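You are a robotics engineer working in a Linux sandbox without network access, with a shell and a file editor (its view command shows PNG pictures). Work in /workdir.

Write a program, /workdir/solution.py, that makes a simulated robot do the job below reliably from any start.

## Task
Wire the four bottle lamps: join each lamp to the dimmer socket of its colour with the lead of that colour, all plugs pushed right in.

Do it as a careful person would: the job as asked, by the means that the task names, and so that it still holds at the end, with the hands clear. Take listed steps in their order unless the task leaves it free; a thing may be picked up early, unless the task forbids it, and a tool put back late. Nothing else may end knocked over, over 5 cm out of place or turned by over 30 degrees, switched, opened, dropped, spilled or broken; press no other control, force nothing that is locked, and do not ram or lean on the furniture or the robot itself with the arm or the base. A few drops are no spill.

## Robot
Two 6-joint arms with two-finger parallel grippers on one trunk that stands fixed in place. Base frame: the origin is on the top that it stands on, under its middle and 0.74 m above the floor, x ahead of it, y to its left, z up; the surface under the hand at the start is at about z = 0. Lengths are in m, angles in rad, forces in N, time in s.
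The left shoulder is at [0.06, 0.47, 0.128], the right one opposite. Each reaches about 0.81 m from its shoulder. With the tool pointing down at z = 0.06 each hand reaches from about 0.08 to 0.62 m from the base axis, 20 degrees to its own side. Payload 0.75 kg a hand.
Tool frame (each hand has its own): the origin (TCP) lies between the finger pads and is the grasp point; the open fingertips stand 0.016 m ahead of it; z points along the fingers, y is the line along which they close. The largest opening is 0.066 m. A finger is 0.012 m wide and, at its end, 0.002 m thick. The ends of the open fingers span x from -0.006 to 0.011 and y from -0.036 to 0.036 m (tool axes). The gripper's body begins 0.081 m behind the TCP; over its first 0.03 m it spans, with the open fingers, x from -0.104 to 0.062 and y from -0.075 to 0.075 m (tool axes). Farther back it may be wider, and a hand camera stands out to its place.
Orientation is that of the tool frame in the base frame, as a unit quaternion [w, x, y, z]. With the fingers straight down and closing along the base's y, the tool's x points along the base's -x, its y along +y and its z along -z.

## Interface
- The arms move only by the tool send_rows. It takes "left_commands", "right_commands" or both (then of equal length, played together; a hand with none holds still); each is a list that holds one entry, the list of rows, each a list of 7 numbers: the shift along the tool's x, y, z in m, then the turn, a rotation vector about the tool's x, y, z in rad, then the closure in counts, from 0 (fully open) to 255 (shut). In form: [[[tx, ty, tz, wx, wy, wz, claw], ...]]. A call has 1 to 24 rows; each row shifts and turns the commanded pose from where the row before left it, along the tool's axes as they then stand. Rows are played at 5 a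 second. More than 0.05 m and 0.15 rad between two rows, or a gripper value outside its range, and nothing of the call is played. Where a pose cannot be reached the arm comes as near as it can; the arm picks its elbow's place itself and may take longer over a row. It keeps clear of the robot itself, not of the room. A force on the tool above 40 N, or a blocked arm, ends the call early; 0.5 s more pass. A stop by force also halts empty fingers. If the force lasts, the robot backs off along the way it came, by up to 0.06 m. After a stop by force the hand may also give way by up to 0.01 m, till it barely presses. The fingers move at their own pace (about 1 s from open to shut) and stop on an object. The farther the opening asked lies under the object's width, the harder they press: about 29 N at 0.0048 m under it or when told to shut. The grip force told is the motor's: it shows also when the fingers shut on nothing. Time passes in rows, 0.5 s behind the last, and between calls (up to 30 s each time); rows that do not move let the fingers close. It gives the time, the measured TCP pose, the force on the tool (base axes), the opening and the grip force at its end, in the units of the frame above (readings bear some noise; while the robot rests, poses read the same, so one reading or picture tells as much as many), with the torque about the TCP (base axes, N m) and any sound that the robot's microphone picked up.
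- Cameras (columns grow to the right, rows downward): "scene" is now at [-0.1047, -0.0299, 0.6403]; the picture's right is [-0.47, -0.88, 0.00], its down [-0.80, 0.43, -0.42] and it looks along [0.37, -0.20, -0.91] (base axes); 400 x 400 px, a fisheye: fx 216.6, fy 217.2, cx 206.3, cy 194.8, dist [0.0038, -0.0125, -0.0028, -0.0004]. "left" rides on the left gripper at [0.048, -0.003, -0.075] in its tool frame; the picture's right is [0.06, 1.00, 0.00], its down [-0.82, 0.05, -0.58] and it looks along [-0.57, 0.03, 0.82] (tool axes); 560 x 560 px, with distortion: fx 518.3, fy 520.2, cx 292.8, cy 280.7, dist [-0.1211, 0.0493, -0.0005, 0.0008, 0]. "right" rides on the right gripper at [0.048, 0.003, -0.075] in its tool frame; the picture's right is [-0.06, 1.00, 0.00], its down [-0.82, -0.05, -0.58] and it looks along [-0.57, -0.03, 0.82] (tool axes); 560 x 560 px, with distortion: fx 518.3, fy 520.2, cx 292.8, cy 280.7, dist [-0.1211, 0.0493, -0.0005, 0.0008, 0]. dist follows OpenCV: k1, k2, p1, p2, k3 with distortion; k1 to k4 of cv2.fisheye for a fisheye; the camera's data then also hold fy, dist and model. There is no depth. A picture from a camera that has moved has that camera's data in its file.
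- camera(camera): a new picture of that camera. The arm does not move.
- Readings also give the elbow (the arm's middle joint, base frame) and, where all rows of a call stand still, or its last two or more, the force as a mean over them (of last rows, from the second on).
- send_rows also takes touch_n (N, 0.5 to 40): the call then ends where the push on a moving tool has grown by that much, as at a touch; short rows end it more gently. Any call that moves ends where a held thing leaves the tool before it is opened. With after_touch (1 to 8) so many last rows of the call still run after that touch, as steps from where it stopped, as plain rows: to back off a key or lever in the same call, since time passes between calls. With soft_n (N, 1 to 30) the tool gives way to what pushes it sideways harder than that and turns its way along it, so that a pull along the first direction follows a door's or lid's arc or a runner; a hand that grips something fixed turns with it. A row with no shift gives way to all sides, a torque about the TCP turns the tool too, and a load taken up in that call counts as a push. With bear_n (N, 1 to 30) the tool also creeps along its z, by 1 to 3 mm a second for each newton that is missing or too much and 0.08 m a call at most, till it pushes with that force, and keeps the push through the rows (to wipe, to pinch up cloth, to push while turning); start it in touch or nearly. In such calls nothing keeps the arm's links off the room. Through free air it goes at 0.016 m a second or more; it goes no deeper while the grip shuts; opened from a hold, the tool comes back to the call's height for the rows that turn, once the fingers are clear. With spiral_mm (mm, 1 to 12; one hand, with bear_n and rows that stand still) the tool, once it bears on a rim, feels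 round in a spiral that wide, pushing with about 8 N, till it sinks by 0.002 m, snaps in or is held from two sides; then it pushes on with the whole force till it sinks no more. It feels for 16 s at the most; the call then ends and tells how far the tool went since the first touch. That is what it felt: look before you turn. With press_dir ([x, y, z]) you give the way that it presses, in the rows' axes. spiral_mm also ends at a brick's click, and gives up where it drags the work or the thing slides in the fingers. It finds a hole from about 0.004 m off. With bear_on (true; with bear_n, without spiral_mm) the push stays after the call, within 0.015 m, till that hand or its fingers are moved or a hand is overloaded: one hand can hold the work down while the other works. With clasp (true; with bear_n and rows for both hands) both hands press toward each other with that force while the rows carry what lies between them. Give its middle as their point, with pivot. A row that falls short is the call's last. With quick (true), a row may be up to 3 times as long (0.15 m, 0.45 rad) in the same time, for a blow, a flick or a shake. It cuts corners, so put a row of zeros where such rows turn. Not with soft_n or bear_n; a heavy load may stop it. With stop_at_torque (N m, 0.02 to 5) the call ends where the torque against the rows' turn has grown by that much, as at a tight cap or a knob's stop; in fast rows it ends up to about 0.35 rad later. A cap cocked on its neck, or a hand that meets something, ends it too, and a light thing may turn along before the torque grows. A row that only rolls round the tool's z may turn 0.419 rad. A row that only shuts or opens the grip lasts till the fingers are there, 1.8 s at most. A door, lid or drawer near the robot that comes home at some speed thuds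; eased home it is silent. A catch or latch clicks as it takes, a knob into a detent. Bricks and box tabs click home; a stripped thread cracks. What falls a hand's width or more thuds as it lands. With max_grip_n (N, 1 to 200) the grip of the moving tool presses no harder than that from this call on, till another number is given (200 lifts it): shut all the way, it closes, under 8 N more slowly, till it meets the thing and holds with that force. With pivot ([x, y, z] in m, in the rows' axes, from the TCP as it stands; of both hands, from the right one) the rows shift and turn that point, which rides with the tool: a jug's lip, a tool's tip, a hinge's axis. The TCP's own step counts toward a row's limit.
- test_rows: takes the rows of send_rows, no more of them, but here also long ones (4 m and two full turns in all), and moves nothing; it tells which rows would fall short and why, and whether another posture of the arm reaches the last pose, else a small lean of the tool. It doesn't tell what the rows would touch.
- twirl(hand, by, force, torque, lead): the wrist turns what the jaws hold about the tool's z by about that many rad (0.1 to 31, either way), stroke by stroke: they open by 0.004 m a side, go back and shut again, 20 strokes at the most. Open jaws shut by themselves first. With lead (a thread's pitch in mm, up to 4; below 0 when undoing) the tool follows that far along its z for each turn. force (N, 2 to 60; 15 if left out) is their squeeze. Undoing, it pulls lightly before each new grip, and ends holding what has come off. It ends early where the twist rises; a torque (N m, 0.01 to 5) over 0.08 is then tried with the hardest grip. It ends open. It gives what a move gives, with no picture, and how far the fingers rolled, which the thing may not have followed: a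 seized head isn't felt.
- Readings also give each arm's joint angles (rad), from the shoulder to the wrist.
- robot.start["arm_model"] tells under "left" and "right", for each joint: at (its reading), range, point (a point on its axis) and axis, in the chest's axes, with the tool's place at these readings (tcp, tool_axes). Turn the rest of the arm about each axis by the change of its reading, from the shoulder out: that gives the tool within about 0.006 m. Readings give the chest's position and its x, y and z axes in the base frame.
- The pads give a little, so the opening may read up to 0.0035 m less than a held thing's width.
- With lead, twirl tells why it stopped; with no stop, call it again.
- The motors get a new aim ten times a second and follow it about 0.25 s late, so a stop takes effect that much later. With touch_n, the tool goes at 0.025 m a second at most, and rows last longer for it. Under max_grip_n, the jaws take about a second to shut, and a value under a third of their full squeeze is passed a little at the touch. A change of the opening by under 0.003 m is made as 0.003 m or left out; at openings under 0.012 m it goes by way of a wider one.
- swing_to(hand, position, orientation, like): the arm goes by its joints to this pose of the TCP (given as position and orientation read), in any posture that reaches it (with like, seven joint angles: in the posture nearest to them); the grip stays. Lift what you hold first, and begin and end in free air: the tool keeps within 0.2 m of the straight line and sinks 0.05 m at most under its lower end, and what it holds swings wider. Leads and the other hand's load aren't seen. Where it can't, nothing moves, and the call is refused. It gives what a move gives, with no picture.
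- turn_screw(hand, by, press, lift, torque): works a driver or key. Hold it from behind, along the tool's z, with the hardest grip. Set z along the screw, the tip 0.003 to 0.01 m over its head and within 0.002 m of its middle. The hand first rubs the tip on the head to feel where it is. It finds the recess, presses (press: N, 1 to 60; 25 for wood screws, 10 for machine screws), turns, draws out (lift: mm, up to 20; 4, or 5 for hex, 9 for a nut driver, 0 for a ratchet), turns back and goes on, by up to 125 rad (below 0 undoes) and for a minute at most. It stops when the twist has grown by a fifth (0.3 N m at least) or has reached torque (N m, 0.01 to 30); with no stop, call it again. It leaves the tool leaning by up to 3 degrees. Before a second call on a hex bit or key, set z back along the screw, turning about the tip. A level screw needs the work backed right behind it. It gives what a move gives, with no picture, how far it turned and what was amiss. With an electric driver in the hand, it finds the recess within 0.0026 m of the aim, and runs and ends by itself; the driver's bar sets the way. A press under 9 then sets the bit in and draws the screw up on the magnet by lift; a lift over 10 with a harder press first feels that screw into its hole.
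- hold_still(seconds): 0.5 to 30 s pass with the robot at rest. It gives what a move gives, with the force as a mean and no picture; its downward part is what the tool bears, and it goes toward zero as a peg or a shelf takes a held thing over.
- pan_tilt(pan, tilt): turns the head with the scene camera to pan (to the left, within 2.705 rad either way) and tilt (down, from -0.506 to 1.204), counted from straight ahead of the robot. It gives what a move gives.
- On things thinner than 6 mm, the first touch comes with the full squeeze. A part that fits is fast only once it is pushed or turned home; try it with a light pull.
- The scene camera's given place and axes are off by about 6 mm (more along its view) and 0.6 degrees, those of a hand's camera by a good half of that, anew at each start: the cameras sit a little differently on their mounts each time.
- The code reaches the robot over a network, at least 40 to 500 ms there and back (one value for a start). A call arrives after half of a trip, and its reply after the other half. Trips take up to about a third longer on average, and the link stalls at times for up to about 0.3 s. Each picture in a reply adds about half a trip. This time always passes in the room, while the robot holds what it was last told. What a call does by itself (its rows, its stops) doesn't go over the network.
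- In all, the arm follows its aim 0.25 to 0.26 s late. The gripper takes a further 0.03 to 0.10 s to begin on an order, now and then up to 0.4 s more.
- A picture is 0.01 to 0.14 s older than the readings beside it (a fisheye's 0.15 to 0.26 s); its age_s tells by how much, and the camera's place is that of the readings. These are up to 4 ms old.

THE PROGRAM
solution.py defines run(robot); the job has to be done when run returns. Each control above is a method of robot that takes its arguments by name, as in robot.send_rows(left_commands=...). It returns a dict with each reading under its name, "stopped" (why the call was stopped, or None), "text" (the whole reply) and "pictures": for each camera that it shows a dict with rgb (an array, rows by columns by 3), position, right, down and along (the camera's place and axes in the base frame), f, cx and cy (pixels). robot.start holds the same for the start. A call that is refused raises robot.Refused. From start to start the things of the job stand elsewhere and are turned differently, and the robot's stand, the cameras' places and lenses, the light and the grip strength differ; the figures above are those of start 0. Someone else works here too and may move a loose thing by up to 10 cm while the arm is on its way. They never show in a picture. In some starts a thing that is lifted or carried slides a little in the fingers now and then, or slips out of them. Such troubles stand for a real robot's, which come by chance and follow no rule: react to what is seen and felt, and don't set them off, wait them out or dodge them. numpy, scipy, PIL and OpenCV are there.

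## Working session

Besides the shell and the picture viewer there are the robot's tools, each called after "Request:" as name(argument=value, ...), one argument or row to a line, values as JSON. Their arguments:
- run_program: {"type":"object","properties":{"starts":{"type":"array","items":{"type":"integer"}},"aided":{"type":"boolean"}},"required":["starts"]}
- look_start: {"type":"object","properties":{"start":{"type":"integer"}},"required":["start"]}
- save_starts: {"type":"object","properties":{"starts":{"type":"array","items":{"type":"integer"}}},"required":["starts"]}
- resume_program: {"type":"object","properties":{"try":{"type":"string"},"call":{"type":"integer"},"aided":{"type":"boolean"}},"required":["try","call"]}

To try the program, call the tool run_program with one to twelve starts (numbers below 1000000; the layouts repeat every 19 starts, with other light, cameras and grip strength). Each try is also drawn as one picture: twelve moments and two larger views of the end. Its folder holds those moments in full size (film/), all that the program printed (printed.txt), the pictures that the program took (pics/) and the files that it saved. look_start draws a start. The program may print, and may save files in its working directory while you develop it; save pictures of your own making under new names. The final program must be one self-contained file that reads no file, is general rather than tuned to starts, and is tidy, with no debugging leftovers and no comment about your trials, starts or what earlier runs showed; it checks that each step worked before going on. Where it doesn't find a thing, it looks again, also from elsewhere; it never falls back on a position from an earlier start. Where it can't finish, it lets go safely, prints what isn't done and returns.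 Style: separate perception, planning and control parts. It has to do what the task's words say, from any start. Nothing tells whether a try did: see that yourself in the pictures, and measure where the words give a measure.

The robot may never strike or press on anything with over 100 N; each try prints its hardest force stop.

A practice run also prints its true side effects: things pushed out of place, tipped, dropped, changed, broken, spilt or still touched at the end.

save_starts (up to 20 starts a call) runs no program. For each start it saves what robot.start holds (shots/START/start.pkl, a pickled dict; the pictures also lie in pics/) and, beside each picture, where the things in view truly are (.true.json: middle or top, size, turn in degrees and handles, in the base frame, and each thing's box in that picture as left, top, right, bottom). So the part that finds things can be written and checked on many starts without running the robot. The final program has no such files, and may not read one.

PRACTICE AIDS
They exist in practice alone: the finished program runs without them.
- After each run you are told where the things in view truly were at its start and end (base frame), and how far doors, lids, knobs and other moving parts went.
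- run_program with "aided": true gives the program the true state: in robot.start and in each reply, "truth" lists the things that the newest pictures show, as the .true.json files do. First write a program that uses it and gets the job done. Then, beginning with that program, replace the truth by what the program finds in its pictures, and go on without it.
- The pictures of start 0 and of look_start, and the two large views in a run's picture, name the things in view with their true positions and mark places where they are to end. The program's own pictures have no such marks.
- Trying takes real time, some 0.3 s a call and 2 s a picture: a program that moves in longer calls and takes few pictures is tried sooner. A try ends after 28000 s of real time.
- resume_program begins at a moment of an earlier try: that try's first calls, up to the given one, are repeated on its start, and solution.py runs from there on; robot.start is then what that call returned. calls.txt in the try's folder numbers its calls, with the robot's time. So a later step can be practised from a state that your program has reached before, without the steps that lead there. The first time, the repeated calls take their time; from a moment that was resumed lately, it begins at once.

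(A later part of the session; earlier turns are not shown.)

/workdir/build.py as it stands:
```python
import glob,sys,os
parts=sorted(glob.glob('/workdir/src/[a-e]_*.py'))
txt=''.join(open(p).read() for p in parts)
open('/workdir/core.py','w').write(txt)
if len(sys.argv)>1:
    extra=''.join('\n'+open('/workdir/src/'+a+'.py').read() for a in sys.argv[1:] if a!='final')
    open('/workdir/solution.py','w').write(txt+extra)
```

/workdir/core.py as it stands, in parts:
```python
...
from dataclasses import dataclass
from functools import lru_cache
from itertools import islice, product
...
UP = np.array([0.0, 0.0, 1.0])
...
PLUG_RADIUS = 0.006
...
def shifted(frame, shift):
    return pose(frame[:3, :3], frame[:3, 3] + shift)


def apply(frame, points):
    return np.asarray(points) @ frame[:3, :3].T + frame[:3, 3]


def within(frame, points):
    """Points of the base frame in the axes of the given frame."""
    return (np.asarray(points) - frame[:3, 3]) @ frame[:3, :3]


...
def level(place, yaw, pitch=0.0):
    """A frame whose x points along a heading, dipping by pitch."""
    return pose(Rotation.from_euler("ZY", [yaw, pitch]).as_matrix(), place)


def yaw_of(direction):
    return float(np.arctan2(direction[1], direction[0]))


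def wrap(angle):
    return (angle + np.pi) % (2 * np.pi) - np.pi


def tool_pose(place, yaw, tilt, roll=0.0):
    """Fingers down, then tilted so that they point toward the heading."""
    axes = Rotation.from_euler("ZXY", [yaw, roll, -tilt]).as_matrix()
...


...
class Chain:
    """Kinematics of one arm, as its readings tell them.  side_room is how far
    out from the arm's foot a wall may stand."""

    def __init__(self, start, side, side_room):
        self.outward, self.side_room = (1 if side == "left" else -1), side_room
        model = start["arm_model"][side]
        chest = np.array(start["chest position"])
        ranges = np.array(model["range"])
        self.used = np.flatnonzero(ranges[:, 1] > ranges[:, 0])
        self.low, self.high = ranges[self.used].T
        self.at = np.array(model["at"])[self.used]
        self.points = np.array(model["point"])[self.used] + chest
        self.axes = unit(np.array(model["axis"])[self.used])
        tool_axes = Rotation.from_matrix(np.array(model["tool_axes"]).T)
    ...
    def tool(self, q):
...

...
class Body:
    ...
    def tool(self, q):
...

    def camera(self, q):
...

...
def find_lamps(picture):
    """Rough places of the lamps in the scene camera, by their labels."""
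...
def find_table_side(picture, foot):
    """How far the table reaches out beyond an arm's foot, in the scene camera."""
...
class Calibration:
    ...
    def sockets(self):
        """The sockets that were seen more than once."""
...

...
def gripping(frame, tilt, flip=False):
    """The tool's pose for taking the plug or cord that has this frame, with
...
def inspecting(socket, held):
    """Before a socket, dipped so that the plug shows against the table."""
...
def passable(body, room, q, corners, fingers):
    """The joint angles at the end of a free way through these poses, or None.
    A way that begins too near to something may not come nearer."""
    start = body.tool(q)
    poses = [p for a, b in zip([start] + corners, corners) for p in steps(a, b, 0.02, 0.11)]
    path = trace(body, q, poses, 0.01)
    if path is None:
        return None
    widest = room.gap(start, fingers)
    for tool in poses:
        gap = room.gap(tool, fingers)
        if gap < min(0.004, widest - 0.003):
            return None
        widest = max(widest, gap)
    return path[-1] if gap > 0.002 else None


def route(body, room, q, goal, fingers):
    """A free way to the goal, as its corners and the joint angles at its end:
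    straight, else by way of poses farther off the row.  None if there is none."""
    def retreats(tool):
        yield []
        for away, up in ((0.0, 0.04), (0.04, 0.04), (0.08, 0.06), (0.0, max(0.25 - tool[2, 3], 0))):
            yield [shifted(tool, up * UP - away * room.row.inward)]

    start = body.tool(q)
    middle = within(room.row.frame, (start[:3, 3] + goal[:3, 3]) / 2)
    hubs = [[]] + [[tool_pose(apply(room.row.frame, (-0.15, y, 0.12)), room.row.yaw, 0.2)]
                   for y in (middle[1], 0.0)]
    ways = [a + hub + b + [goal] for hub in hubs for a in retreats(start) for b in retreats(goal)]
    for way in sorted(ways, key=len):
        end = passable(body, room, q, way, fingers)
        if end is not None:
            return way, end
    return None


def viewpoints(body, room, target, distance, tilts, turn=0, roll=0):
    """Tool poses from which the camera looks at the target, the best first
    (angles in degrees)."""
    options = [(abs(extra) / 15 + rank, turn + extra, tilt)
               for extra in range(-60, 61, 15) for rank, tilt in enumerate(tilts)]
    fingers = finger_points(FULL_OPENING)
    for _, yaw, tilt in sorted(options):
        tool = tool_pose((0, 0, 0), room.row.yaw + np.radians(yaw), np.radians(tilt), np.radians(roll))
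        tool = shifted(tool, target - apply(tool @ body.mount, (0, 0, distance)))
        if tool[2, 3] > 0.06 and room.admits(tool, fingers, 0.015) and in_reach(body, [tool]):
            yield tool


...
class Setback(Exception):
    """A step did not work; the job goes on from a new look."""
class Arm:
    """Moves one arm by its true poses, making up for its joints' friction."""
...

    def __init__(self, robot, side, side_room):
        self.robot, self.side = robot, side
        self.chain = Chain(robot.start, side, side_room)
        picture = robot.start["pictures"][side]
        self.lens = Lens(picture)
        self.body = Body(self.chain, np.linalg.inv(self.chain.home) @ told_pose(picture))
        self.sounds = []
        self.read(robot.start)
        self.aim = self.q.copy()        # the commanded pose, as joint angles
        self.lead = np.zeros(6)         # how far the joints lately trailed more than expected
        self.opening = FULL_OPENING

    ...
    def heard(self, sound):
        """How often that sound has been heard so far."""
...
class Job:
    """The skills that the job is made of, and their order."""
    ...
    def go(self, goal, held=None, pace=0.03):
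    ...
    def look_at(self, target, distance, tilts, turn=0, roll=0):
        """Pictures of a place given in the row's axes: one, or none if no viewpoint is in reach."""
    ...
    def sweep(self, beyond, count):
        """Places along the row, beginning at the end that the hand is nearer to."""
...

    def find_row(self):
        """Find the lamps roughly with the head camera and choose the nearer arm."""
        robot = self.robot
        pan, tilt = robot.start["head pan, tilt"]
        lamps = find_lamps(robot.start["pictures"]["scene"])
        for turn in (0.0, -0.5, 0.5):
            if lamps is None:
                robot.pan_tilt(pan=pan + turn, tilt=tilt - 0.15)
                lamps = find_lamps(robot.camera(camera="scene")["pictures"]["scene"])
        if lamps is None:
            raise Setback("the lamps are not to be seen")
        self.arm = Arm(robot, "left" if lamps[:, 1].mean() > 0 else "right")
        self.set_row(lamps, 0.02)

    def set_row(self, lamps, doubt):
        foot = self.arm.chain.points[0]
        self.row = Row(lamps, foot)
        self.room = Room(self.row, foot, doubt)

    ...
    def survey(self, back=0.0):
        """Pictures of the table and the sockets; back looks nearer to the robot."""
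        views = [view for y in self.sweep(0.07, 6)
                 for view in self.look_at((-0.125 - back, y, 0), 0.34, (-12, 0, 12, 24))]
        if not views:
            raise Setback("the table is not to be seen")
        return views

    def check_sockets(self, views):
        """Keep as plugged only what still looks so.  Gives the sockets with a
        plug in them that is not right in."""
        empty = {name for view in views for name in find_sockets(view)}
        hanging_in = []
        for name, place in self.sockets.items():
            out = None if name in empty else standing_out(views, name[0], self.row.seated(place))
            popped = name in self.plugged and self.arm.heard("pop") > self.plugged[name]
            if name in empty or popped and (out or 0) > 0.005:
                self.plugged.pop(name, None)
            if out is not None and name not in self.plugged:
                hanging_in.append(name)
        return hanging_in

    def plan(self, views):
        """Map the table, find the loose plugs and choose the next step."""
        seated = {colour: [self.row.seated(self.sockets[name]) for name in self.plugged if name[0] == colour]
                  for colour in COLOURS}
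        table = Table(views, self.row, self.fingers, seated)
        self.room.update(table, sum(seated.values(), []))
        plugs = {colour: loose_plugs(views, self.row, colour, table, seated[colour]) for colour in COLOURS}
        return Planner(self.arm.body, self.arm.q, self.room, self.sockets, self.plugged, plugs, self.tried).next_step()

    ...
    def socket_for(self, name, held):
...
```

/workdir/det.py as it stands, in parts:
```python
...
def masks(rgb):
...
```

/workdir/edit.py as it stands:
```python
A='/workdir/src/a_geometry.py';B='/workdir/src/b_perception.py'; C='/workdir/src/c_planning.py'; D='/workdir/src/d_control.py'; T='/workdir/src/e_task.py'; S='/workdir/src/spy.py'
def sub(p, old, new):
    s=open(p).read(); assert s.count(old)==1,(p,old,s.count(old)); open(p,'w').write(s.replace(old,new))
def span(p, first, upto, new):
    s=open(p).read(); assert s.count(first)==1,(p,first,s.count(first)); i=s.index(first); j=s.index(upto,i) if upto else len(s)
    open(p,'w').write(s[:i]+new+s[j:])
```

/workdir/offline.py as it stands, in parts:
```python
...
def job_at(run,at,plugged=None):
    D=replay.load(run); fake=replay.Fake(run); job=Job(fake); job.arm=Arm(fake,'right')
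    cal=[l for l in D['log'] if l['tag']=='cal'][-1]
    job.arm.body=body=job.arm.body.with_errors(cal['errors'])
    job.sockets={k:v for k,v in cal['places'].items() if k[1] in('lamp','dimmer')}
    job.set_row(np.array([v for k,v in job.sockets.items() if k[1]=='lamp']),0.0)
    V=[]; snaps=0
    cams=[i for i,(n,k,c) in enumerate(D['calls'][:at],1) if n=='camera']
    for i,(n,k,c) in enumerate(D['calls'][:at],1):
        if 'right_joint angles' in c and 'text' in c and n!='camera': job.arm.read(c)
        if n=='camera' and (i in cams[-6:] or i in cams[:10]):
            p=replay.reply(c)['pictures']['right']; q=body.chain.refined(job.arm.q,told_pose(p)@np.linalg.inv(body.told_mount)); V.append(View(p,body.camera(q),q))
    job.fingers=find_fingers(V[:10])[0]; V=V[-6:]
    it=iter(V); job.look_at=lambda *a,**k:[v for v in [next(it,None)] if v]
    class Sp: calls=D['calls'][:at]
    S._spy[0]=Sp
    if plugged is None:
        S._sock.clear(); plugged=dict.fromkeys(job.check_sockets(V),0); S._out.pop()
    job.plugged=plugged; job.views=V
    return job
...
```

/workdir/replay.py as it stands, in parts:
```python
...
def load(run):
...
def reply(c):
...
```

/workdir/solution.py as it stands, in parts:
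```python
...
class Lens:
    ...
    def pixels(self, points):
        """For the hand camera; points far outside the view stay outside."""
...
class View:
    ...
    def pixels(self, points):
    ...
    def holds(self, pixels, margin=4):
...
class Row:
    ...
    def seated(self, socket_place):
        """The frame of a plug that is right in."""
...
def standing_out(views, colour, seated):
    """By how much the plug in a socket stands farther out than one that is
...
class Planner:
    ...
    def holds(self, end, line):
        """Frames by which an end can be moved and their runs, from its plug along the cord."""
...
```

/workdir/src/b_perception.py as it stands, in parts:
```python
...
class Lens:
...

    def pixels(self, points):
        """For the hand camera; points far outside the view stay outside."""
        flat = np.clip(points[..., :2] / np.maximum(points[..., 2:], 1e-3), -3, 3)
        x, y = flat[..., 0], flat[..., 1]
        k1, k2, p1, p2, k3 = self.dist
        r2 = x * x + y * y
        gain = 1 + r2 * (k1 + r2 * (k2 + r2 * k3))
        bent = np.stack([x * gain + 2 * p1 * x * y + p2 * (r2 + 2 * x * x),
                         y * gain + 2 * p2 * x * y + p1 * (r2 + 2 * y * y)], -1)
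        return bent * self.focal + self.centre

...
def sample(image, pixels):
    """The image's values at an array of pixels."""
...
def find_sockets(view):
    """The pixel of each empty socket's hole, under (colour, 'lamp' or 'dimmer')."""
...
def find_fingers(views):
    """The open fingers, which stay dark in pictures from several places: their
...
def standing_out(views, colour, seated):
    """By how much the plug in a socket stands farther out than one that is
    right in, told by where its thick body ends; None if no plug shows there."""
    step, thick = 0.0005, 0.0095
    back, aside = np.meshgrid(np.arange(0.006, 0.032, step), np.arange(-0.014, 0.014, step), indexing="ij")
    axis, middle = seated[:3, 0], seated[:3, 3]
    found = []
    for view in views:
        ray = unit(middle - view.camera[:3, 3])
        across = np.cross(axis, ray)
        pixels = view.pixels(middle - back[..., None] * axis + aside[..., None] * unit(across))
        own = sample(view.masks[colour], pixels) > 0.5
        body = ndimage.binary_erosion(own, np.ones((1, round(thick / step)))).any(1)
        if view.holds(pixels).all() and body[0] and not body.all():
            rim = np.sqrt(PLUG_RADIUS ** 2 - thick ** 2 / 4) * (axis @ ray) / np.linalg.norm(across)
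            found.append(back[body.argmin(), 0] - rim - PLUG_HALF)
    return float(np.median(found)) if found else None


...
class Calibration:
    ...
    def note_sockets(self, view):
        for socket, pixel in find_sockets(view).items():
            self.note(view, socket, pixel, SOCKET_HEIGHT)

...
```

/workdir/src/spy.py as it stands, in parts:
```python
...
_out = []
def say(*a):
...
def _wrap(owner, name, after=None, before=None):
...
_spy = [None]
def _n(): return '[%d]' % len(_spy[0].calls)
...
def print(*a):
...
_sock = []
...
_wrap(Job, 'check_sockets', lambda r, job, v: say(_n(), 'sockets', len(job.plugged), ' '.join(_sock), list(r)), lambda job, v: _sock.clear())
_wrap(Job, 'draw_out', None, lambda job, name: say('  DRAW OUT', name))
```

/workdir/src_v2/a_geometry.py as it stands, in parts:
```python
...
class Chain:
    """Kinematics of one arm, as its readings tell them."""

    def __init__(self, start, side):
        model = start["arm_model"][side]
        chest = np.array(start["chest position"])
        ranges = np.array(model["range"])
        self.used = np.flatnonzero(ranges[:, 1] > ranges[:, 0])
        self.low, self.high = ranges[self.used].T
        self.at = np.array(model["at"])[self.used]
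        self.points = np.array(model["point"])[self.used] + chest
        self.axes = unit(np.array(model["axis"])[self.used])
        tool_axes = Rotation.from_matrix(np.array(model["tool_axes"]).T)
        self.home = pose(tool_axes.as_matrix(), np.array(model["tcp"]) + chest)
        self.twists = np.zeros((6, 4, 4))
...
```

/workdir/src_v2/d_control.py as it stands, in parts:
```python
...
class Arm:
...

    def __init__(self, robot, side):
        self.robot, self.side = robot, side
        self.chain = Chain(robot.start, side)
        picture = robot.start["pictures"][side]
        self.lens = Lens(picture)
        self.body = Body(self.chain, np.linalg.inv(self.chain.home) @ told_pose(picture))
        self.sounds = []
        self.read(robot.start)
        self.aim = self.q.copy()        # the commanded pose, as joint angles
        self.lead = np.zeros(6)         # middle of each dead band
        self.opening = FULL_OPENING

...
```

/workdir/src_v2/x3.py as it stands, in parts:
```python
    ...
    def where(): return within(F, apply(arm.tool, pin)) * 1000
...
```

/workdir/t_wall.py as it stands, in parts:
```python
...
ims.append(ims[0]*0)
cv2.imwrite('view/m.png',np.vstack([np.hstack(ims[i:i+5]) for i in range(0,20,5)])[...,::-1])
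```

```bash
cd /workdir && python3 - <<'E'
from edit import *
span(T,"    def find_row(self):","    def set_row(",'''    def find_row(self):
        """Find the lamps roughly with the head camera and choose the nearer arm."""
        robot = self.robot
        pan, tilt = robot.start["head pan, tilt"]
        picture = robot.start["pictures"]["scene"]
        for turn in (0.0, -0.5, 0.5):
            if find_lamps(picture) is None:
                robot.pan_tilt(pan=pan + turn, tilt=tilt - 0.15)
                picture = robot.camera(camera="scene")["pictures"]["scene"]
        lamps = find_lamps(picture)
        if lamps is None:
            raise Setback("the lamps are not to be seen")
        self.arm = Arm(robot, "left" if lamps[:, 1].mean() > 0 else "right")
        self.arm.chain.side_room = max(find_table_side(picture, self.arm.chain.points[0]) - 0.022, 0.115)
        self.set_row(lamps, 0.02)

''')
sub(D,"def __init__(self, robot, side, side_room):","def __init__(self, robot, side):")
sub(D,"Chain(robot.start, side, side_room)","Chain(robot.start, side)")
sub(A,'''    """Kinematics of one arm, as its readings tell them.  side_room is how far
    out from the arm's foot a wall may stand."""

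    def __init__(self, start, side, side_room):
        self.outward, self.side_room = (1 if side == "left" else -1), side_room
''','''    """Kinematics of one arm, as its readings tell them."""

    def __init__(self, start, side):
        self.outward = 1 if side == "left" else -1
        self.side_room = np.inf     # how far out from the arm's foot a wall may stand
''')
sub('/workdir/offline.py',"job.arm=Arm(fake,'right')","job.find_row()")
E
python3 build.py dev spy
cat > t_dry2.py <<'E'
import pickle,sys,time
from core import *
np.set_printoptions(precision=2,suppress=True,linewidth=200)
def dry(s,room=None):
    st=pickle.load(open('/workdir/shots/%d/start.pkl'%s,'rb'))
    class R: start=st; Refused=KeyError
    job=Job(R); job.find_row(); arm=job.arm
    if room: arm.chain.side_room=room
    arm.rows_n=0
    def follow(path,learn=True,check=False): arm.q=path[-1]; arm.rows_n+=len(path)
    arm.follow=follow; arm.set_fingers=lambda o:None
    arm.look=lambda:'%d/%d'%(np.degrees(wrap(yaw_of(-arm.tool[:3,0])-job.row.yaw)),np.degrees(np.arcsin(-arm.tool[2,0])))
    return job
def exact(job):
    y=-0.16 if job.row.frame[1,3]>-0.18 else -0.21
    job.sockets={(c,k):np.array([0.42,y+d,0.032]) for c,a,b in(('pink',.225,.018),('yellow',.135,.054),('blue',-.135,-.054),('green',-.225,-.018)) for k,d in(('lamp',a),('dimmer',b))}
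    job.set_row(np.array([v for k,v in job.sockets.items() if k[1]=='lamp']),0)
if __name__=='__main__':
  for s,room in((13,0.3),(13,None),(13,0.115),(1,None),(10,None)):
    job=dry(s,room); print(s,job.arm.chain.side_room)
    print([job.look_at((-0.07,y,0),0.36,(0,10,20)) for y in job.sweep(-0.04,4)],job.arm.rows_n); exact(job); job.room.doubt=0.01
    print([job.look_at((-0.02,y,0.03),0.22,(35,28,20),t,r) for y,t,r in zip(job.sweep(-0.05,6),(20,-10,15,-15,0,10),(0,-12,12,-8,12,-6))],job.arm.rows_n)
    job.room.doubt=0
    for b in(0,0,0.04,0.08): print(job.survey(b),job.arm.rows_n)
    for tilt in(40,30,20):
      lying=level(PLUG_RADIUS*UP,0.); held=np.linalg.inv(gripping(lying,np.radians(tilt)))@lying; o=[]
      for n in job.sockets:
        try:
            so=job.socket_for(n,held); job.go(shifted(inspecting(so,held),0.02*UP),held); o.append('%s%s %d'%(n[0][0],n[1][0],np.degrees(np.arcsin(so[2,1]))))
        except Setback as e: o.append('%s%s X %s'%(n[0][0],n[1][0],str(e)[4:12]))
      print(tilt,o)
E
python3 t_dry2.py
```

```text
13 0.3
[['0/0'], ['0/0'], ['0/0'], ['30/0']] 31
[['20/27'], ['-5/19'], ['6/34'], ['-9/34'], ['-8/34'], ['0/34']] 75
['0/-11', '0/-12', '0/-12', '0/-12', '45/0'] 116
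['45/0', '0/-12', '0/-12', '0/-12', '0/-11'] 150
['0/-11', '0/-12', '0/-12', '0/-12', '30/-12'] 182
['30/-12', '0/-12', '0/-12', '0/-11'] 210
40 ['pl 0', 'pd 0', 'yl 0', 'yd 0', 'bl 0', 'bd 0', 'gl -12', 'gd 0']
30 ['pl X pink plu', 'pd 0', 'yl 24', 'yd 0', 'bl -24', 'bd 0', 'gl 24', 'gd 0']
20 ['pl X pink plu', 'pd 0', 'yl X yellow p', 'yd 0', 'bl X blue plu', 'bd 0', 'gl X green pl', 'gd 0']
13 0.12700000000000003
[['30/0'], ['0/0'], ['0/0'], ['30/0']] 36
[['20/27'], ['-5/19'], ['6/34'], ['-9/34'], ['-23/34'], ['-15/34']] 79
['-14/-12', '15/-12', '-14/-12', '0/-12', '45/0'] 132
['45/0', '0/-12', '0/-12', '-29/-12', '0/-11'] 168
['0/-11', '45/0'] 182
['0/-11', '45/0'] 202
40 ['pl X e is no ', 'pd X e is no ', 'yl X e is no ', 'yd X e is no ', 'bl X e is no ', 'bd X e is no ', 'gl -12', 'gd 0']
30 ['pl X pink plu', 'pd 0', 'yl 24', 'yd 0', 'bl -24', 'bd 0', 'gl 24', 'gd 0']
20 ['pl X pink plu', 'pd 0', 'yl X yellow p', 'yd 0', 'bl X blue plu', 'bd 0', 'gl X green pl', 'gd 0']
13 0.115
[['30/0'], [], [], []] 8
[['20/28'], [], [], [], [], []] 16
['0/-11', '-44/-12', '0/-12', '0/-12', '45/0'] 63
['45/0', '0/-12', '0/-12', '-44/-12', '0/-11'] 103
['0/-11', '45/0'] 117
['0/-11', '60/0'] 139
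40 ['pl X e is no ', 'pd X e is no ', 'yl X e is no ', 'yd X e is no ', 'bl 0', 'bd 0', 'gl -12', 'gd 0']
30 ['pl X pink plu', 'pd 0', 'yl 24', 'yd 0', 'bl -24', 'bd 0', 'gl 24', 'gd 0']
20 ['pl X pink plu', 'pd 0', 'yl X yellow p', 'yd 0', 'bl X blue plu', 'bd 0', 'gl X green pl', 'gd 0']
1 0.14700000000000005
[['0/0'], ['0/0'], ['0/0'], ['15/0']] 27
[['20/28'], ['-5/19'], ['6/34'], ['-9/34'], ['-8/34'], ['0/34']] 70
['0/-12', '0/-11', '0/-11', '0/-11', '45/0'] 112
['45/0', '0/-11', '0/-11', '0/-11', '0/-12'] 146
['0/-12', '-44/-11', '0/-11', '0/-11', '30/-11'] 184
['30/-11', '0/-11', '-59/0', '-14/-11'] 230
40 ['pl X e is no ', 'pd X e is no ', 'yl X e is no ', 'yd X e is no ', 'bl 0', 'bd 0', 'gl -12', 'gd 0']
30 ['pl X pink plu', 'pd 0', 'yl 24', 'yd 0', 'bl -24', 'bd 0', 'gl 24', 'gd 0']
20 ['pl X pink plu', 'pd 0', 'yl X yellow p', 'yd 0', 'bl X blue plu', 'bd 0', 'gl X green pl', 'gd 0']
10 0.17500000000000007
[['0/0'], ['0/0'], ['0/0'], ['0/0']] 28
[['20/35'], ['-3/27'], ['6/34'], ['-9/34'], ['-8/34'], ['0/34']] 73
['0/-12', '0/-12', '0/-12', '0/-12', '0/-12', '60/0'] 123
['60/0', '0/-12', '0/-12', '0/-12', '0/-12', '0/-12'] 166
['0/-12', '0/-12', '0/-12', '0/-12', '0/-12'] 198
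['60/-12', '0/-12', '0/-12', '15/-12', '0/-11'] 251
40 ['pl 0', 'pd 0', 'yl 0', 'yd 0', 'bl 0', 'bd 0', 'gl -12', 'gd 0']
30 ['pl X pink plu', 'pd 0', 'yl 24', 'yd 0', 'bl -24', 'bd 0', 'gl 24', 'gd 0']
20 ['pl X pink plu', 'pd 0', 'yl X yellow p', 'yd 0', 'bl X blue plu', 'bd 0', 'gl X green pl', 'gd 0']
```

```bash
cd /workdir && python3 - <<'E'
from edit import *
span(C,"    start = body.tool(q)\n    middle =","    ways = [",'''    def over_table(side):
        return tool_pose(apply(room.row.frame, (-0.135 - room.doubt, side, 0.12)), room.row.yaw, 0.0)

    start = body.tool(q)
    sides = np.clip(within(room.row.frame, [start[:3, 3], goal[:3, 3]])[:, 1], -0.25, 0.25)
    hubs = [[], [over_table(sides.mean())], [over_table(side) for side in sides]]
''')
sub(T,"0.34, (-12, 0, 12, 24))","0.34, (-12, -22, 0, 12, 24))")
E
python3 build.py dev spy; python3 t_dry2.py | grep -v "^[23]0 "
```

```text
13 0.3
[['0/0'], ['0/0'], ['0/0'], ['30/0']] 31
[['20/27'], ['-5/19'], ['6/34'], ['-9/34'], ['-8/34'], ['0/34']] 75
['0/-11', '0/-12', '0/-12', '0/-12', '60/-12'] 118
['60/-12', '0/-12', '0/-12', '0/-12', '0/-11'] 154
['0/-11', '0/-12', '0/-12', '0/-12', '30/-12'] 186
['0/-22', '0/-12', '0/-12', '0/-11'] 215
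40 ['pl 0', 'pd 0', 'yl 0', 'yd 0', 'bl 0', 'bd 0', 'gl -12', 'gd 0']
13 0.12700000000000003
[['30/0'], ['0/0'], ['0/0'], ['30/0']] 36
[['20/27'], ['-5/19'], ['6/34'], ['-9/34'], ['-23/34'], ['-15/34']] 79
['0/-11', '0/-22', '0/-12', '0/-12', '60/-12'] 128
['60/-12', '0/-12', '0/-12', '0/-22', '0/-11'] 164
['0/-11', '0/-22', '0/-12', '0/-12', '30/-12'] 196
['0/-22', '-14/-12', '45/0', '0/-11'] 245
40 ['pl X e is no ', 'pd 0', 'yl 0', 'yd 0', 'bl 0', 'bd 0', 'gl -12', 'gd 0']
13 0.115
[['30/0'], ['0/0'], ['0/0'], ['30/0']] 41
[['20/27'], ['-5/19'], ['6/34'], ['-9/34'], ['-23/34'], ['-15/34']] 84
['0/-11', '0/-22', '0/-12', '0/-12', '60/-12'] 133
['60/-12', '0/-12', '0/-12', '0/-22', '0/-11'] 169
['0/-11', '0/-22', '0/-12', '0/-12', '30/-12'] 209
['0/-22', '0/-22', '60/0', '0/-11'] 262
40 ['pl X e is no ', 'pd 0', 'yl 0', 'yd 0', 'bl 0', 'bd 0', 'gl -12', 'gd 0']
1 0.14700000000000005
[['0/0'], ['0/0'], ['0/0'], ['15/0']] 27
[['20/28'], ['-5/19'], ['6/34'], ['-9/34'], ['-8/34'], ['0/34']] 70
['0/-12', '0/-11', '0/-11', '0/-11', '45/0'] 115
['45/0', '0/-11', '0/-11', '0/-11', '0/-12'] 149
['0/-12', '0/-21', '0/-11', '0/-11', '30/-11'] 181
['0/-21', '0/-11', '0/-21', '0/-12'] 220
40 ['pl X e is no ', 'pd 0', 'yl 0', 'yd 0', 'bl 0', 'bd 0', 'gl -12', 'gd 0']
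10 0.17500000000000007
[['0/0'], ['0/0'], ['0/0'], ['0/0']] 28
[['20/35'], ['-3/27'], ['6/34'], ['-9/34'], ['-8/34'], ['0/34']] 73
['0/-12', '0/-12', '0/-12', '0/-12', '0/-12', '60/0'] 123
['60/0', '0/-12', '0/-12', '0/-12', '0/-12', '0/-12'] 166
['0/-12', '0/-12', '0/-12', '0/-12', '0/-12'] 198
['0/-22', '0/-12', '0/-12', '0/-22', '0/-11'] 230
40 ['pl 0', 'pd 0', 'yl 0', 'yd 0', 'bl 0', 'bd 0', 'gl -12', 'gd 0']
```

```bash
cd /workdir && python3 - <<'E'
from edit import *
span(C,"def route(body","def viewpoints",'''def route(body, room, q, goal, fingers):
    """A free way to the goal with the fewest corners: these and the joint
    angles at its end.  None if there is none."""
    row, start = room.row, body.tool(q)
    corners = [shifted(tool, up * UP - away * row.inward) for tool in (goal, start)
               for away, up in ((0.0, 0.04), (0.04, 0.04), (0.08, 0.06), (0.0, max(0.2 - tool[2, 3], 0.02)))]
    sides = np.linspace(*within(row.frame, [start[:3, 3], goal[:3, 3]])[:, 1], 5)
    corners += [tool_pose(apply(row.frame, (-0.135 - room.doubt, side, 0.12)), row.yaw, 0.0) for side in sides]
    ways = [([], q)]
    while ways:
        way, at = ways.pop(0)
        end = passable(body, room, at, [goal], fingers)
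        if end is not None:
            return way + [goal], end
        ends = [passable(body, room, at, [corner], fingers) for corner in corners]
        ways += [(way + [corner], end) for corner, end in zip(corners, ends) if end is not None]
        corners = [corner for corner, end in zip(corners, ends) if end is None]
    return None


''')
E
python3 build.py dev spy; sed -i "s|arm.look=lambda:'%d/%d'%(|arm.look=lambda:'%d:%d/%d'%(arm.tool[1,3]*100,|" t_dry2.py; time python3 t_dry2.py | grep -v "^[23]0 "
```

```text
13 0.3
[['-35:0/0'], ['-21:0/0'], ['-6:0/0'], ['0:30/0']] 31
[['1:20/27'], ['0:-5/19'], ['-15:6/34'], ['-15:-9/34'], ['-29:-8/34'], ['-35:0/34']] 75
['-48:0/-11', '-35:0/-12', '-21:0/-12', '-8:0/-12', '-4:60/-12'] 118
['-4:60/-12', '-8:0/-12', '-21:0/-12', '-35:0/-12', '-48:0/-11'] 154
['-48:0/-11', '-35:0/-12', '-21:0/-12', '-8:0/-12', '0:30/-12'] 186
['-8:0/-22', '-21:0/-12', '-35:0/-12', '-48:0/-11'] 215
40 ['pl 0', 'pd 0', 'yl 0', 'yd 0', 'bl 0', 'bd 0', 'gl -12', 'gd 0']
13 0.12700000000000003
[['-43:30/0'], ['-21:0/0'], ['-6:0/0'], ['0:30/0']] 36
[['1:20/27'], ['0:-5/19'], ['-15:6/34'], ['-15:-9/34'], ['-25:-23/34'], ['-31:-15/34']] 79
['-48:0/-11', '-35:0/-22', '-21:0/-12', '-8:0/-12', '-4:60/-12'] 129
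['-4:60/-12', '-8:0/-12', '-21:0/-12', '-35:0/-22', '-48:0/-11'] 165
['-48:0/-11', '-35:0/-22', '-21:0/-12', '-8:0/-12', '0:30/-12'] 197
['-8:0/-22', '-19:-14/-12', '-45:45/0', '-48:0/-11'] 245
40 ['pl 0', 'pd 0', 'yl 0', 'yd 0', 'bl 0', 'bd 0', 'gl -12', 'gd 0']
13 0.115
[['-43:30/0'], ['-21:0/0'], ['-6:0/0'], ['0:30/0']] 36
[['1:20/27'], ['0:-5/19'], ['-15:6/34'], ['-15:-9/34'], ['-25:-23/34'], ['-31:-15/34']] 79
['-48:0/-11', '-35:0/-22', '-21:0/-12', '-8:0/-12', '-4:60/-12'] 129
['-4:60/-12', '-8:0/-12', '-21:0/-12', '-35:0/-22', '-48:0/-11'] 165
['-48:0/-11', '-35:0/-22', '-21:0/-12', '-8:0/-12', '0:30/-12'] 205
['-8:0/-22', '-21:0/-22', '-48:60/0', '-48:0/-11'] 252
40 ['pl 0', 'pd 0', 'yl 0', 'yd 0', 'bl 0', 'bd 0', 'gl -12', 'gd 0']
1 0.14700000000000005
[['-37:0/0'], ['-23:0/0'], ['-8:0/0'], ['1:15/0']] 27
[['1:20/28'], ['0:-5/19'], ['-15:6/34'], ['-16:-9/34'], ['-29:-8/34'], ['-35:0/34']] 70
['-48:0/-12', '-35:0/-11', '-21:0/-11', '-8:0/-11', '-5:45/0'] 116
['-5:45/0', '-8:0/-11', '-21:0/-11', '-35:0/-11', '-48:0/-12'] 150
['-48:0/-12', '-35:0/-21', '-21:0/-11', '-8:0/-11', '0:30/-11'] 182
['-8:0/-21', '-21:0/-11', '-35:0/-21', '-48:0/-12'] 221
40 ['pl 0', 'pd 0', 'yl 0', 'yd 0', 'bl 0', 'bd 0', 'gl -12', 'gd 0']
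10 0.17500000000000007
[['-40:0/0'], ['-25:0/0'], ['-11:0/0'], ['2:0/0']] 28
[['-3:20/35'], ['-4:-3/27'], ['-20:6/34'], ['-20:-9/34'], ['-34:-8/34'], ['-40:0/34']] 73
['-53:0/-12', '-39:0/-12', '-26:0/-12', '-13:0/-12', '0:0/-12', '0:60/0'] 123
['0:60/0', '0:0/-12', '-13:0/-12', '-26:0/-12', '-39:0/-12', '-53:0/-12'] 166
['-53:0/-12', '-39:0/-12', '-26:0/-12', '-13:0/-12', '0:0/-12'] 198
['0:0/-22', '-13:0/-12', '-26:0/-12', '-39:0/-22', '-53:0/-11'] 230
40 ['pl 0', 'pd 0', 'yl 0', 'yd 0', 'bl 0', 'bd 0', 'gl -12', 'gd 0']
real	0m6.703s
user	0m7.175s
sys	0m0.245s
```

```bash
cd /workdir && cat > t_pk.py <<'E'
import sys,offline,cv2,numpy as np
from solution import *
rows=[]
for run,at in(('014_start12',440),('014_start9',494)):
    job=offline.job_at(run,at)
    for name in(('pink','dimmer'),('pink','lamp'),('yellow','dimmer')):
        se=job.row.seated(job.sockets[name]); ims=[]
        for v in job.views:
            p=v.pixels(se[:3,3])
            if not v.holds(p,45): continue
            x,y=p.astype(int); im=(v.image[y-45:y+25,x-30:x+30]*255).astype(np.uint8); m=v.masks[name[0]][y-45:y+25,x-30:x+30]
            im=cv2.resize(im,None,fx=4,fy=4,interpolation=cv2.INTER_NEAREST); m=cv2.resize(m.astype(np.uint8),None,fx=4,fy=4,interpolation=cv2.INTER_NEAREST)
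            cv2.drawContours(im,cv2.findContours(m,cv2.RETR_LIST,cv2.CHAIN_APPROX_NONE)[0],-1,(0,255,255),1)
            o=standing_out([v],name[0],se); cv2.putText(im,'%.1f'%(1000*(o or 0)),(5,20),0,0.7,(255,255,255),2); ims.append(im)
        rows+=ims[:2]
while len(rows)%6: rows.append(rows[0]*0)
cv2.imwrite('view/m.png',np.vstack([np.hstack(rows[i:i+6]) for i in range(0,len(rows),6)])[...,::-1])
E
python3 t_pk.py
```

```text
(no output)
```

View /workdir/view/m.png

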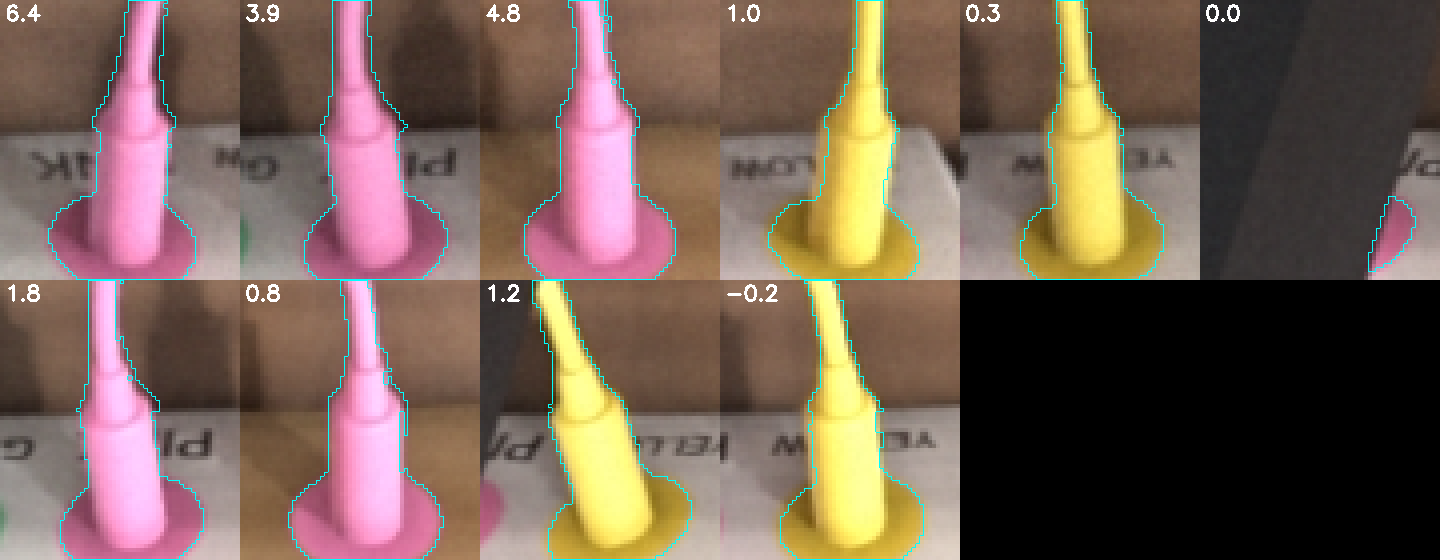

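```bash
cd /workdir && python3 - <<'E'
from edit import *
sub(B,'''        own = sample(view.masks[colour], pixels) > 0.5
        body = ndimage''','''        colours = sample(view.image, pixels)
        plug = colours[:8, np.abs(aside[0]) < 0.003].mean((0, 1))
        ground = np.where(aside[..., None] < 0, colours[:, :1], colours[:, -1:])
        unlike_ground = ((colours - ground) * (plug - ground)).sum(2) > 0.25 * ((plug - ground) ** 2).sum(2)
        own = (sample(view.masks[colour], pixels) > 0.5) & (unlike_ground | (colour != "pink"))
        body = ndimage''')
E
python3 build.py dev spy; cat t_out.py; python3 t_pk.py; python3 t_out.py 014_start12 014_start13 013_start4 2>&1 | tail -40
```

```text
import offline,re,sys,glob,os,numpy as np
from offline import *
import builtins
for run in sys.argv[1:]:
    ats=[int(m) for m in re.findall(r'^\[(\d+)\] sockets',open(f'runs/{run}/trace.txt').read(),re.M)]
    for at in ats[1:]:
        job=job_at(run,at,set()); V=job.views
        emp=[n for v in V for n in find_sockets(v)]
        L=[]
        for name,place in sorted(job.sockets.items()):
            o=standing_out(V,name[0],job.row.seated(place))
            per=[standing_out([v],name[0],job.row.seated(place)) for v in V]
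            L.append('%s%s:%s'%(name[0][0],name[1][0],('e%d'%emp.count(name) if name in emp or o is None else '')+('' if o is None else '%.1f/%d'%(o*1000,sum(p is not None for p in per)))))
        builtins.print(run,at,' '.join('%-10s'%l for l in L))
014_start12 78 bd:e3      bl:e2      gd:e2      gl:e3      pd:e2      pl:e2      yd:e3      yl:e2     
014_start12 113 bd:e3      bl:e2      gd:e2      gl:e3      pd:e2      pl:e2      yd:e3      yl:e2     
014_start12 160 bd:e3      bl:-0.9/2  gd:e2      gl:e3      pd:e2      pl:e2      yd:e3      yl:e2     
014_start12 206 bd:0.1/3   bl:-0.1/2  gd:e2      gl:e3      pd:e2      pl:e1      yd:e3      yl:e2     
014_start12 252 bd:0.1/3   bl:-0.6/2  gd:e2      gl:e3      pd:e2      pl:1.3/1   yd:e3      yl:e2     
014_start12 298 bd:0.3/3   bl:-0.3/2  gd:e2      gl:e3      pd:e2      pl:1.8/1   yd:0.3/3   yl:e2     
014_start12 345 bd:-0.2/3  bl:0.2/2   gd:e2      gl:e3      pd:0.1/2   pl:1.8/1   yd:0.5/3   yl:e2     
014_start12 393 bd:0.1/3   bl:-0.4/2  gd:e3      gl:e3      pd:0.1/2   pl:0.4/1   yd:0.8/3   yl:0.4/2  
014_start12 440 bd:1.1/3   bl:-0.1/2  gd:1.4/2   gl:e3      pd:0.9/2   pl:1.3/1   yd:1.0/3   yl:0.9/2  
014_start12 486 bd:1.1/3   bl:0.4/2   gd:1.4/2   gl:0.3/3   pd:0.9/2   pl:0.8/1   yd:1.2/3   yl:0.6/2  
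014_start13 118 bd:e3      bl:e1-0.1/2 gd:e2      gl:e3      pd:e2      pl:e0      yd:e2      yl:e2     
014_start13 152 bd:e3      bl:0.4/2   gd:e2      gl:e3      pd:e1      pl:e0      yd:e2      yl:e2     
014_start13 195 bd:e1-0.4/3 bl:-0.1/2  gd:e2      gl:e3      pd:e1      pl:e0      yd:e2      yl:e2     
014_start13 239 bd:-0.4/3  bl:-0.1/2  gd:e2      gl:e3      pd:e2      pl:e0      yd:e2      yl:e11.2/3
014_start13 282 bd:-0.2/3  bl:0.1/2   gd:e2      gl:e3      pd:e2      pl:e0      yd:e10.1/2 yl:1.1/2  
014_start13 328 bd:0.1/3   bl:0.4/2   gd:e2      gl:e3      pd:e10.4/2 pl:e0      yd:-0.1/2  yl:0.8/2  
014_start13 371 bd:0.1/3   bl:0.4/2   gd:e2      gl:e3      pd:0.6/2   pl:e1-0.3/3 yd:-0.7/1  yl:1.5/2  
014_start13 389 bd:-0.4/3  bl:0.1/2   gd:e2      gl:e4      pd:0.4/2   pl:-0.1/2  yd:0.1/2   yl:0.8/2  
014_start13 437 bd:-0.2/3  bl:0.1/2   gd:e2      gl:e10.3/3 pd:0.4/2   pl:-0.1/2  yd:-0.1/2  yl:1.3/2  
014_start13 481 bd:0.1/3   bl:0.1/2   gd:e11.1/2 gl:0.5/3   pd:0.4/2   pl:0.4/2   yd:0.4/2   yl:1.1/2  
013_start4 93 bd:e3      bl:e2      gd:e3      gl:e2      pd:e2      pl:e2      yd:0.4/2   yl:e2     
013_start4 139 bd:e3      bl:e2      gd:e2      gl:e2      pd:e2      pl:0.3/1   yd:0.8/3   yl:e2     
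013_start4 184 bd:e3      bl:e2      gd:e2      gl:0.6/2   pd:e2      pl:0.2/1   yd:0.9/3   yl:e2     
013_start4 230 bd:e3      bl:e2      gd:0.9/2   gl:0.3/2   pd:e2      pl:0.3/1   yd:0.5/3   yl:e2     
013_start4 275 bd:0.1/3   bl:e2      gd:1.1/2   gl:0.8/2   pd:e2      pl:0.2/1   yd:0.8/3   yl:e2     
013_start4 336 bd:0.6/3   bl:0.3/2   gd:1.4/2   gl:0.9/2   pd:e2      pl:0.3/1   yd:1.0/3   yl:e2     
013_start4 381 bd:0.1/3   bl:0.3/2   gd:1.4/2   gl:0.1/2   pd:0.1/2   pl:0.3/1   yd:0.4/2   yl:e2     
013_start4 418 bd:0.1/3   bl:0.1/2   gd:1.6/2   gl:0.6/2   pd:0.6/2   pl:0.3/1   yd:e3      yl:e2     
013_start4 444 bd:0.6/3   bl:0.6/2   gd:2.1/2   gl:0.6/2   pd:0.8/2   pl:0.8/1   yd:e3      yl:e2     
013_start4 470 bd:0.5/3   bl:0.4/2   gd:1.1/2   gl:0.6/2   pd:0.6/2   pl:0.8/1   yd:e3      yl:e2     
013_start4 496 bd:0.1/3   bl:0.1/2   gd:1.1/2   gl:0.6/2   pd:0.3/2   pl:0.3/1   yd:e3      yl:e2     
013_start4 528 bd:0.2/3   bl:0.1/2   gd:1.1/2   gl:0.6/2   pd:0.3/2   pl:0.3/1   yd:e3      yl:e2     
013_start4 574 bd:0.2/3   bl:0.1/2   gd:1.6/2   gl:0.8/2   pd:0.3/2   pl:0.3/1   yd:1.3/2   yl:e2     
013_start4 623 bd:0.0/3   bl:-0.2/2  gd:1.3/2   gl:0.6/2   pd:1.8/2   pl:-0.2/1  yd:0.7/3   yl:0.9/2  
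```

```bash
cd /workdir && python3 - <<'E'
from edit import *
sub(B,'''(unlike_ground | (colour != "pink"))''','unlike_ground')
sub('/workdir/offline.py',"    job.fingers=find_fingers(V[:10])[0]; V=V[-6:]","    job.fingers=find_fingers(V[:10])[0]; V=[v for v in V[-6:] if v.camera[2,3]>0.22]")
E
python3 build.py dev spy; grep -n "sockets [0-9]" runs/012_start*/trace.txt | head -3;  python3 t_out.py 014_start13 013_start6 013_start11 2>&1 | cut -c1-130 | tail -40
```

```text
runs/012_start10/trace.txt:3:[47] sockets 0  []
runs/012_start10/trace.txt:10:[92] sockets 1 y:-0.9 []
runs/012_start10/trace.txt:17:[135] sockets 2 y:-1.1 y:-0.4 []
014_start13 118 bd:e3      bl:-0.1/2  gd:e2      gl:e3      pd:e2      pl:e0      yd:e2      yl:e2     
014_start13 152 bd:e3      bl:0.1/2   gd:e2      gl:e3      pd:e1      pl:e0      yd:e2      yl:e2     
014_start13 195 bd:-0.4/3  bl:-0.1/2  gd:e2      gl:e3      pd:e1      pl:e0      yd:e2      yl:e2     
014_start13 239 bd:-0.4/3  bl:-0.1/2  gd:e2      gl:e3      pd:e2      pl:e0      yd:e2      yl:0.5/2  
014_start13 282 bd:-0.2/3  bl:-0.1/2  gd:e2      gl:e3      pd:e2      pl:e0      yd:-0.4/2  yl:0.3/2  
014_start13 328 bd:0.1/3   bl:0.4/2   gd:e2      gl:e3      pd:0.4/2   pl:e0      yd:-0.4/2  yl:0.3/2  
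014_start13 371 bd:0.1/3   bl:0.4/2   gd:e2      gl:e3      pd:0.6/2   pl:0.2/2   yd:-0.7/1  yl:0.3/2  
014_start13 389 bd:-0.4/3  bl:0.1/2   gd:e2      gl:e4      pd:0.4/2   pl:-0.1/2  yd:-0.4/2  yl:0.3/2  
014_start13 437 bd:-0.2/3  bl:0.1/2   gd:e2      gl:-0.3/3  pd:0.4/2   pl:-0.1/2  yd:-0.1/2  yl:0.3/2  
014_start13 481 bd:0.1/3   bl:-0.1/2  gd:-0.6/2  gl:-0.5/3  pd:0.4/2   pl:0.4/2   yd:-0.1/2  yl:0.6/2  
013_start6 91 bd:e3      bl:e2      gd:e2      gl:e2      pd:1.8/2   pl:e2      yd:e3      yl:e2     
013_start6 135 bd:e3      bl:e2      gd:e2      gl:e2      pd:1.8/2   pl:-0.2/1  yd:e3      yl:e2     
013_start6 181 bd:e3      bl:e2      gd:e2      gl:e2      pd:2.1/2   pl:-0.2/1  yd:e3      yl:-0.2/2 
013_start6 228 bd:1.1/3   bl:e2      gd:e2      gl:e2      pd:1.8/2   pl:0.3/1   yd:e3      yl:-0.4/2 
013_start6 271 bd:0.7/3   bl:e2      gd:e2      gl:-0.2/2  pd:1.8/2   pl:0.2/1   yd:e3      yl:-0.2/2 
013_start6 316 bd:1.1/3   bl:e2      gd:-0.2/2  gl:-0.4/2  pd:2.1/2   pl:-0.3/1  yd:e3      yl:0.1/2  
013_start6 359 bd:1.2/3   bl:-0.2/2  gd:-0.2/2  gl:-0.1/2  pd:1.6/2   pl:0.7/1   yd:e3      yl:0.3/2  
013_start6 390 bd:1.3/3   bl:0.1/2   gd:-0.1/2  gl:-0.1/2  pd:2.1/2   pl:0.3/1   yd:e3      yl:0.4/2  
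013_start6 421 bd:1.1/3   bl:0.3/2   gd:0.4/2   gl:0.1/2   pd:2.1/2   pl:0.3/1   yd:e3      yl:-0.2/2 
013_start6 447 bd:1.1/3   bl:0.6/2   gd:0.4/2   gl:-0.1/2  pd:1.6/2   pl:-0.2/1  yd:e3      yl:0.3/2  
013_start6 495 bd:1.1/3   bl:-0.1/2  gd:-0.1/2  gl:-0.4/2  pd:2.6/2   pl:0.2/1   yd:-0.5/3  yl:0.3/2  
013_start11 93 bd:e3      bl:-1.1/2  gd:e2      gl:e3      pd:e2      pl:e2      yd:e3      yl:e2     
013_start11 137 bd:-0.4/3  bl:-0.9/2  gd:e2      gl:e3      pd:e2      pl:e2      yd:e3      yl:e2     
013_start11 192 bd:-0.3/3  bl:-0.7/2  gd:e2      gl:e3      pd:e2      pl:e2      yd:e3      yl:e2     
013_start11 237 bd:-0.4/3  bl:-0.9/2  gd:-0.6/2  gl:e3      pd:e2      pl:e2      yd:e3      yl:e2     
013_start11 282 bd:-0.2/3  bl:-0.9/2  gd:-0.6/2  gl:-0.1/3  pd:e2      pl:e2      yd:e3      yl:e2     
013_start11 326 bd:-0.2/3  bl:-0.6/2  gd:-0.6/2  gl:0.3/3   pd:0.1/2   pl:e2      yd:e3      yl:e2     
013_start11 370 bd:0.1/3   bl:-0.4/2  gd:-0.4/2  gl:-0.6/3  pd:0.1/2   pl:e2      yd:-0.7/3  yl:e2     
013_start11 419 bd:-0.2/3  bl:-0.6/2  gd:-0.1/2  gl:-0.5/3  pd:-0.4/2  pl:e2      yd:0.2/3   yl:0.1/2  
013_start11 450 bd:0.1/3   bl:-0.6/2  gd:0.1/2   gl:-0.3/3  pd:0.4/2   pl:e2      yd:0.0/3   yl:-0.4/2 
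013_start11 500 bd:0.1/3   bl:-0.4/2  gd:-0.1/2  gl:-0.6/3  pd:0.4/2   pl:0.3/1   yd:-0.2/3  yl:0.1/2  
```

```bash
cd /workdir && python3 - <<'E'
from edit import *
span(T,"    def check_sockets(self, views):","    def plan(self",'''    def socket_state(self, name, views):
        """'empty', 'in', 'hanging', or None where the pictures do not tell."""
        if any(name in view.sockets for view in views):
            return "empty"
        out = standing_out(views, name[0], self.row.seated(self.sockets[name]))
        return None if out is None else "in" if out < 0.005 else "hanging"

    def check_sockets(self, views):
        """Keep as plugged only what still looks so, looking closer where in
        doubt.  Gives the sockets that hold a plug which has not snapped in."""
        states = {name: self.socket_state(name, views) for name in self.sockets}
        for name, pops in list(self.plugged.items()):
            if states[name] in (None, "hanging"):
                place = within(self.row.frame, self.sockets[name]) - [0.02, 0, 0]
                states[name] = self.socket_state(name, self.look_at(place, 0.24, (0, 10, 20)))
            if states[name] == "empty" or states[name] != "in" and self.arm.heard("pop") > pops:
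                del self.plugged[name]
        return [name for name, state in states.items() if state in ("in", "hanging") and name not in self.plugged]

''')
sub(B,'''    def pixels(self, points):
        return self.lens.pixels(within(self.camera, points))
''','''    @cached_property
    def sockets(self):
        return find_sockets(self)

    def pixels(self, points):
        return self.lens.pixels(within(self.camera, points))
''')
sub(B,"for socket, pixel in find_sockets(view).items():","for socket, pixel in view.sockets.items():")
sub(A,"from functools import lru_cache","from functools import cached_property, lru_cache")
sub('/workdir/offline.py',"S._sock.clear(); plugged=dict.fromkeys(job.check_sockets(V),0); S._out.pop()","S._sock.clear(); plugged=dict.fromkeys(job.check_sockets(V),0); S._out.pop()")
sub(S,"_wrap(Job, 'draw_out'","_wrap(Arm, 'read', lambda r, arm, reply: [say(_n(), 'ARM', l[:100]) for l in reply['text'].splitlines() if _spy[0] and ('leant' in l or l.startswith('stopped'))])\n_wrap(Job, 'draw_out'")
E
python3 build.py dev spy; python3 --version; python3 offline.py 014_start13 118 371
```

```text
Python 3.13.15
[118] ends pd(357,45,31) pl(309,129,31) yd(362,-137,46) yl(315,-62,65) gl(312,-344,-9) gd(328,-250,-4) bd(366,-93,15) under: gd
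  STEP green dimmer MOVE run 0.11 open 12 tilt 30 flip 1 cost 0.22 turn 0 [ 0.  -2.8] [ 219.5 -237.4] -> [ 131.7 -317.4]
t 3.0
[118] ARM the right upper arm leant on something, up to 17 N
[118] ARM the right upper arm leant on something, up to 26 N
[118] ARM stopped in row 4 (right hand): the arm was blocked; the commanded pose is now the measured one
[118] ARM the right upper arm leant on something, up to 23 N
[371] ends gl(290,-343,14) gd(236,-301,-5) under:
  STEP green dimmer plug run 0.00 open 30 tilt 30 flip 0 cost 0.10 turn -12 [-2.  0.] [ 235.9 -300.6]
t 3.1
```

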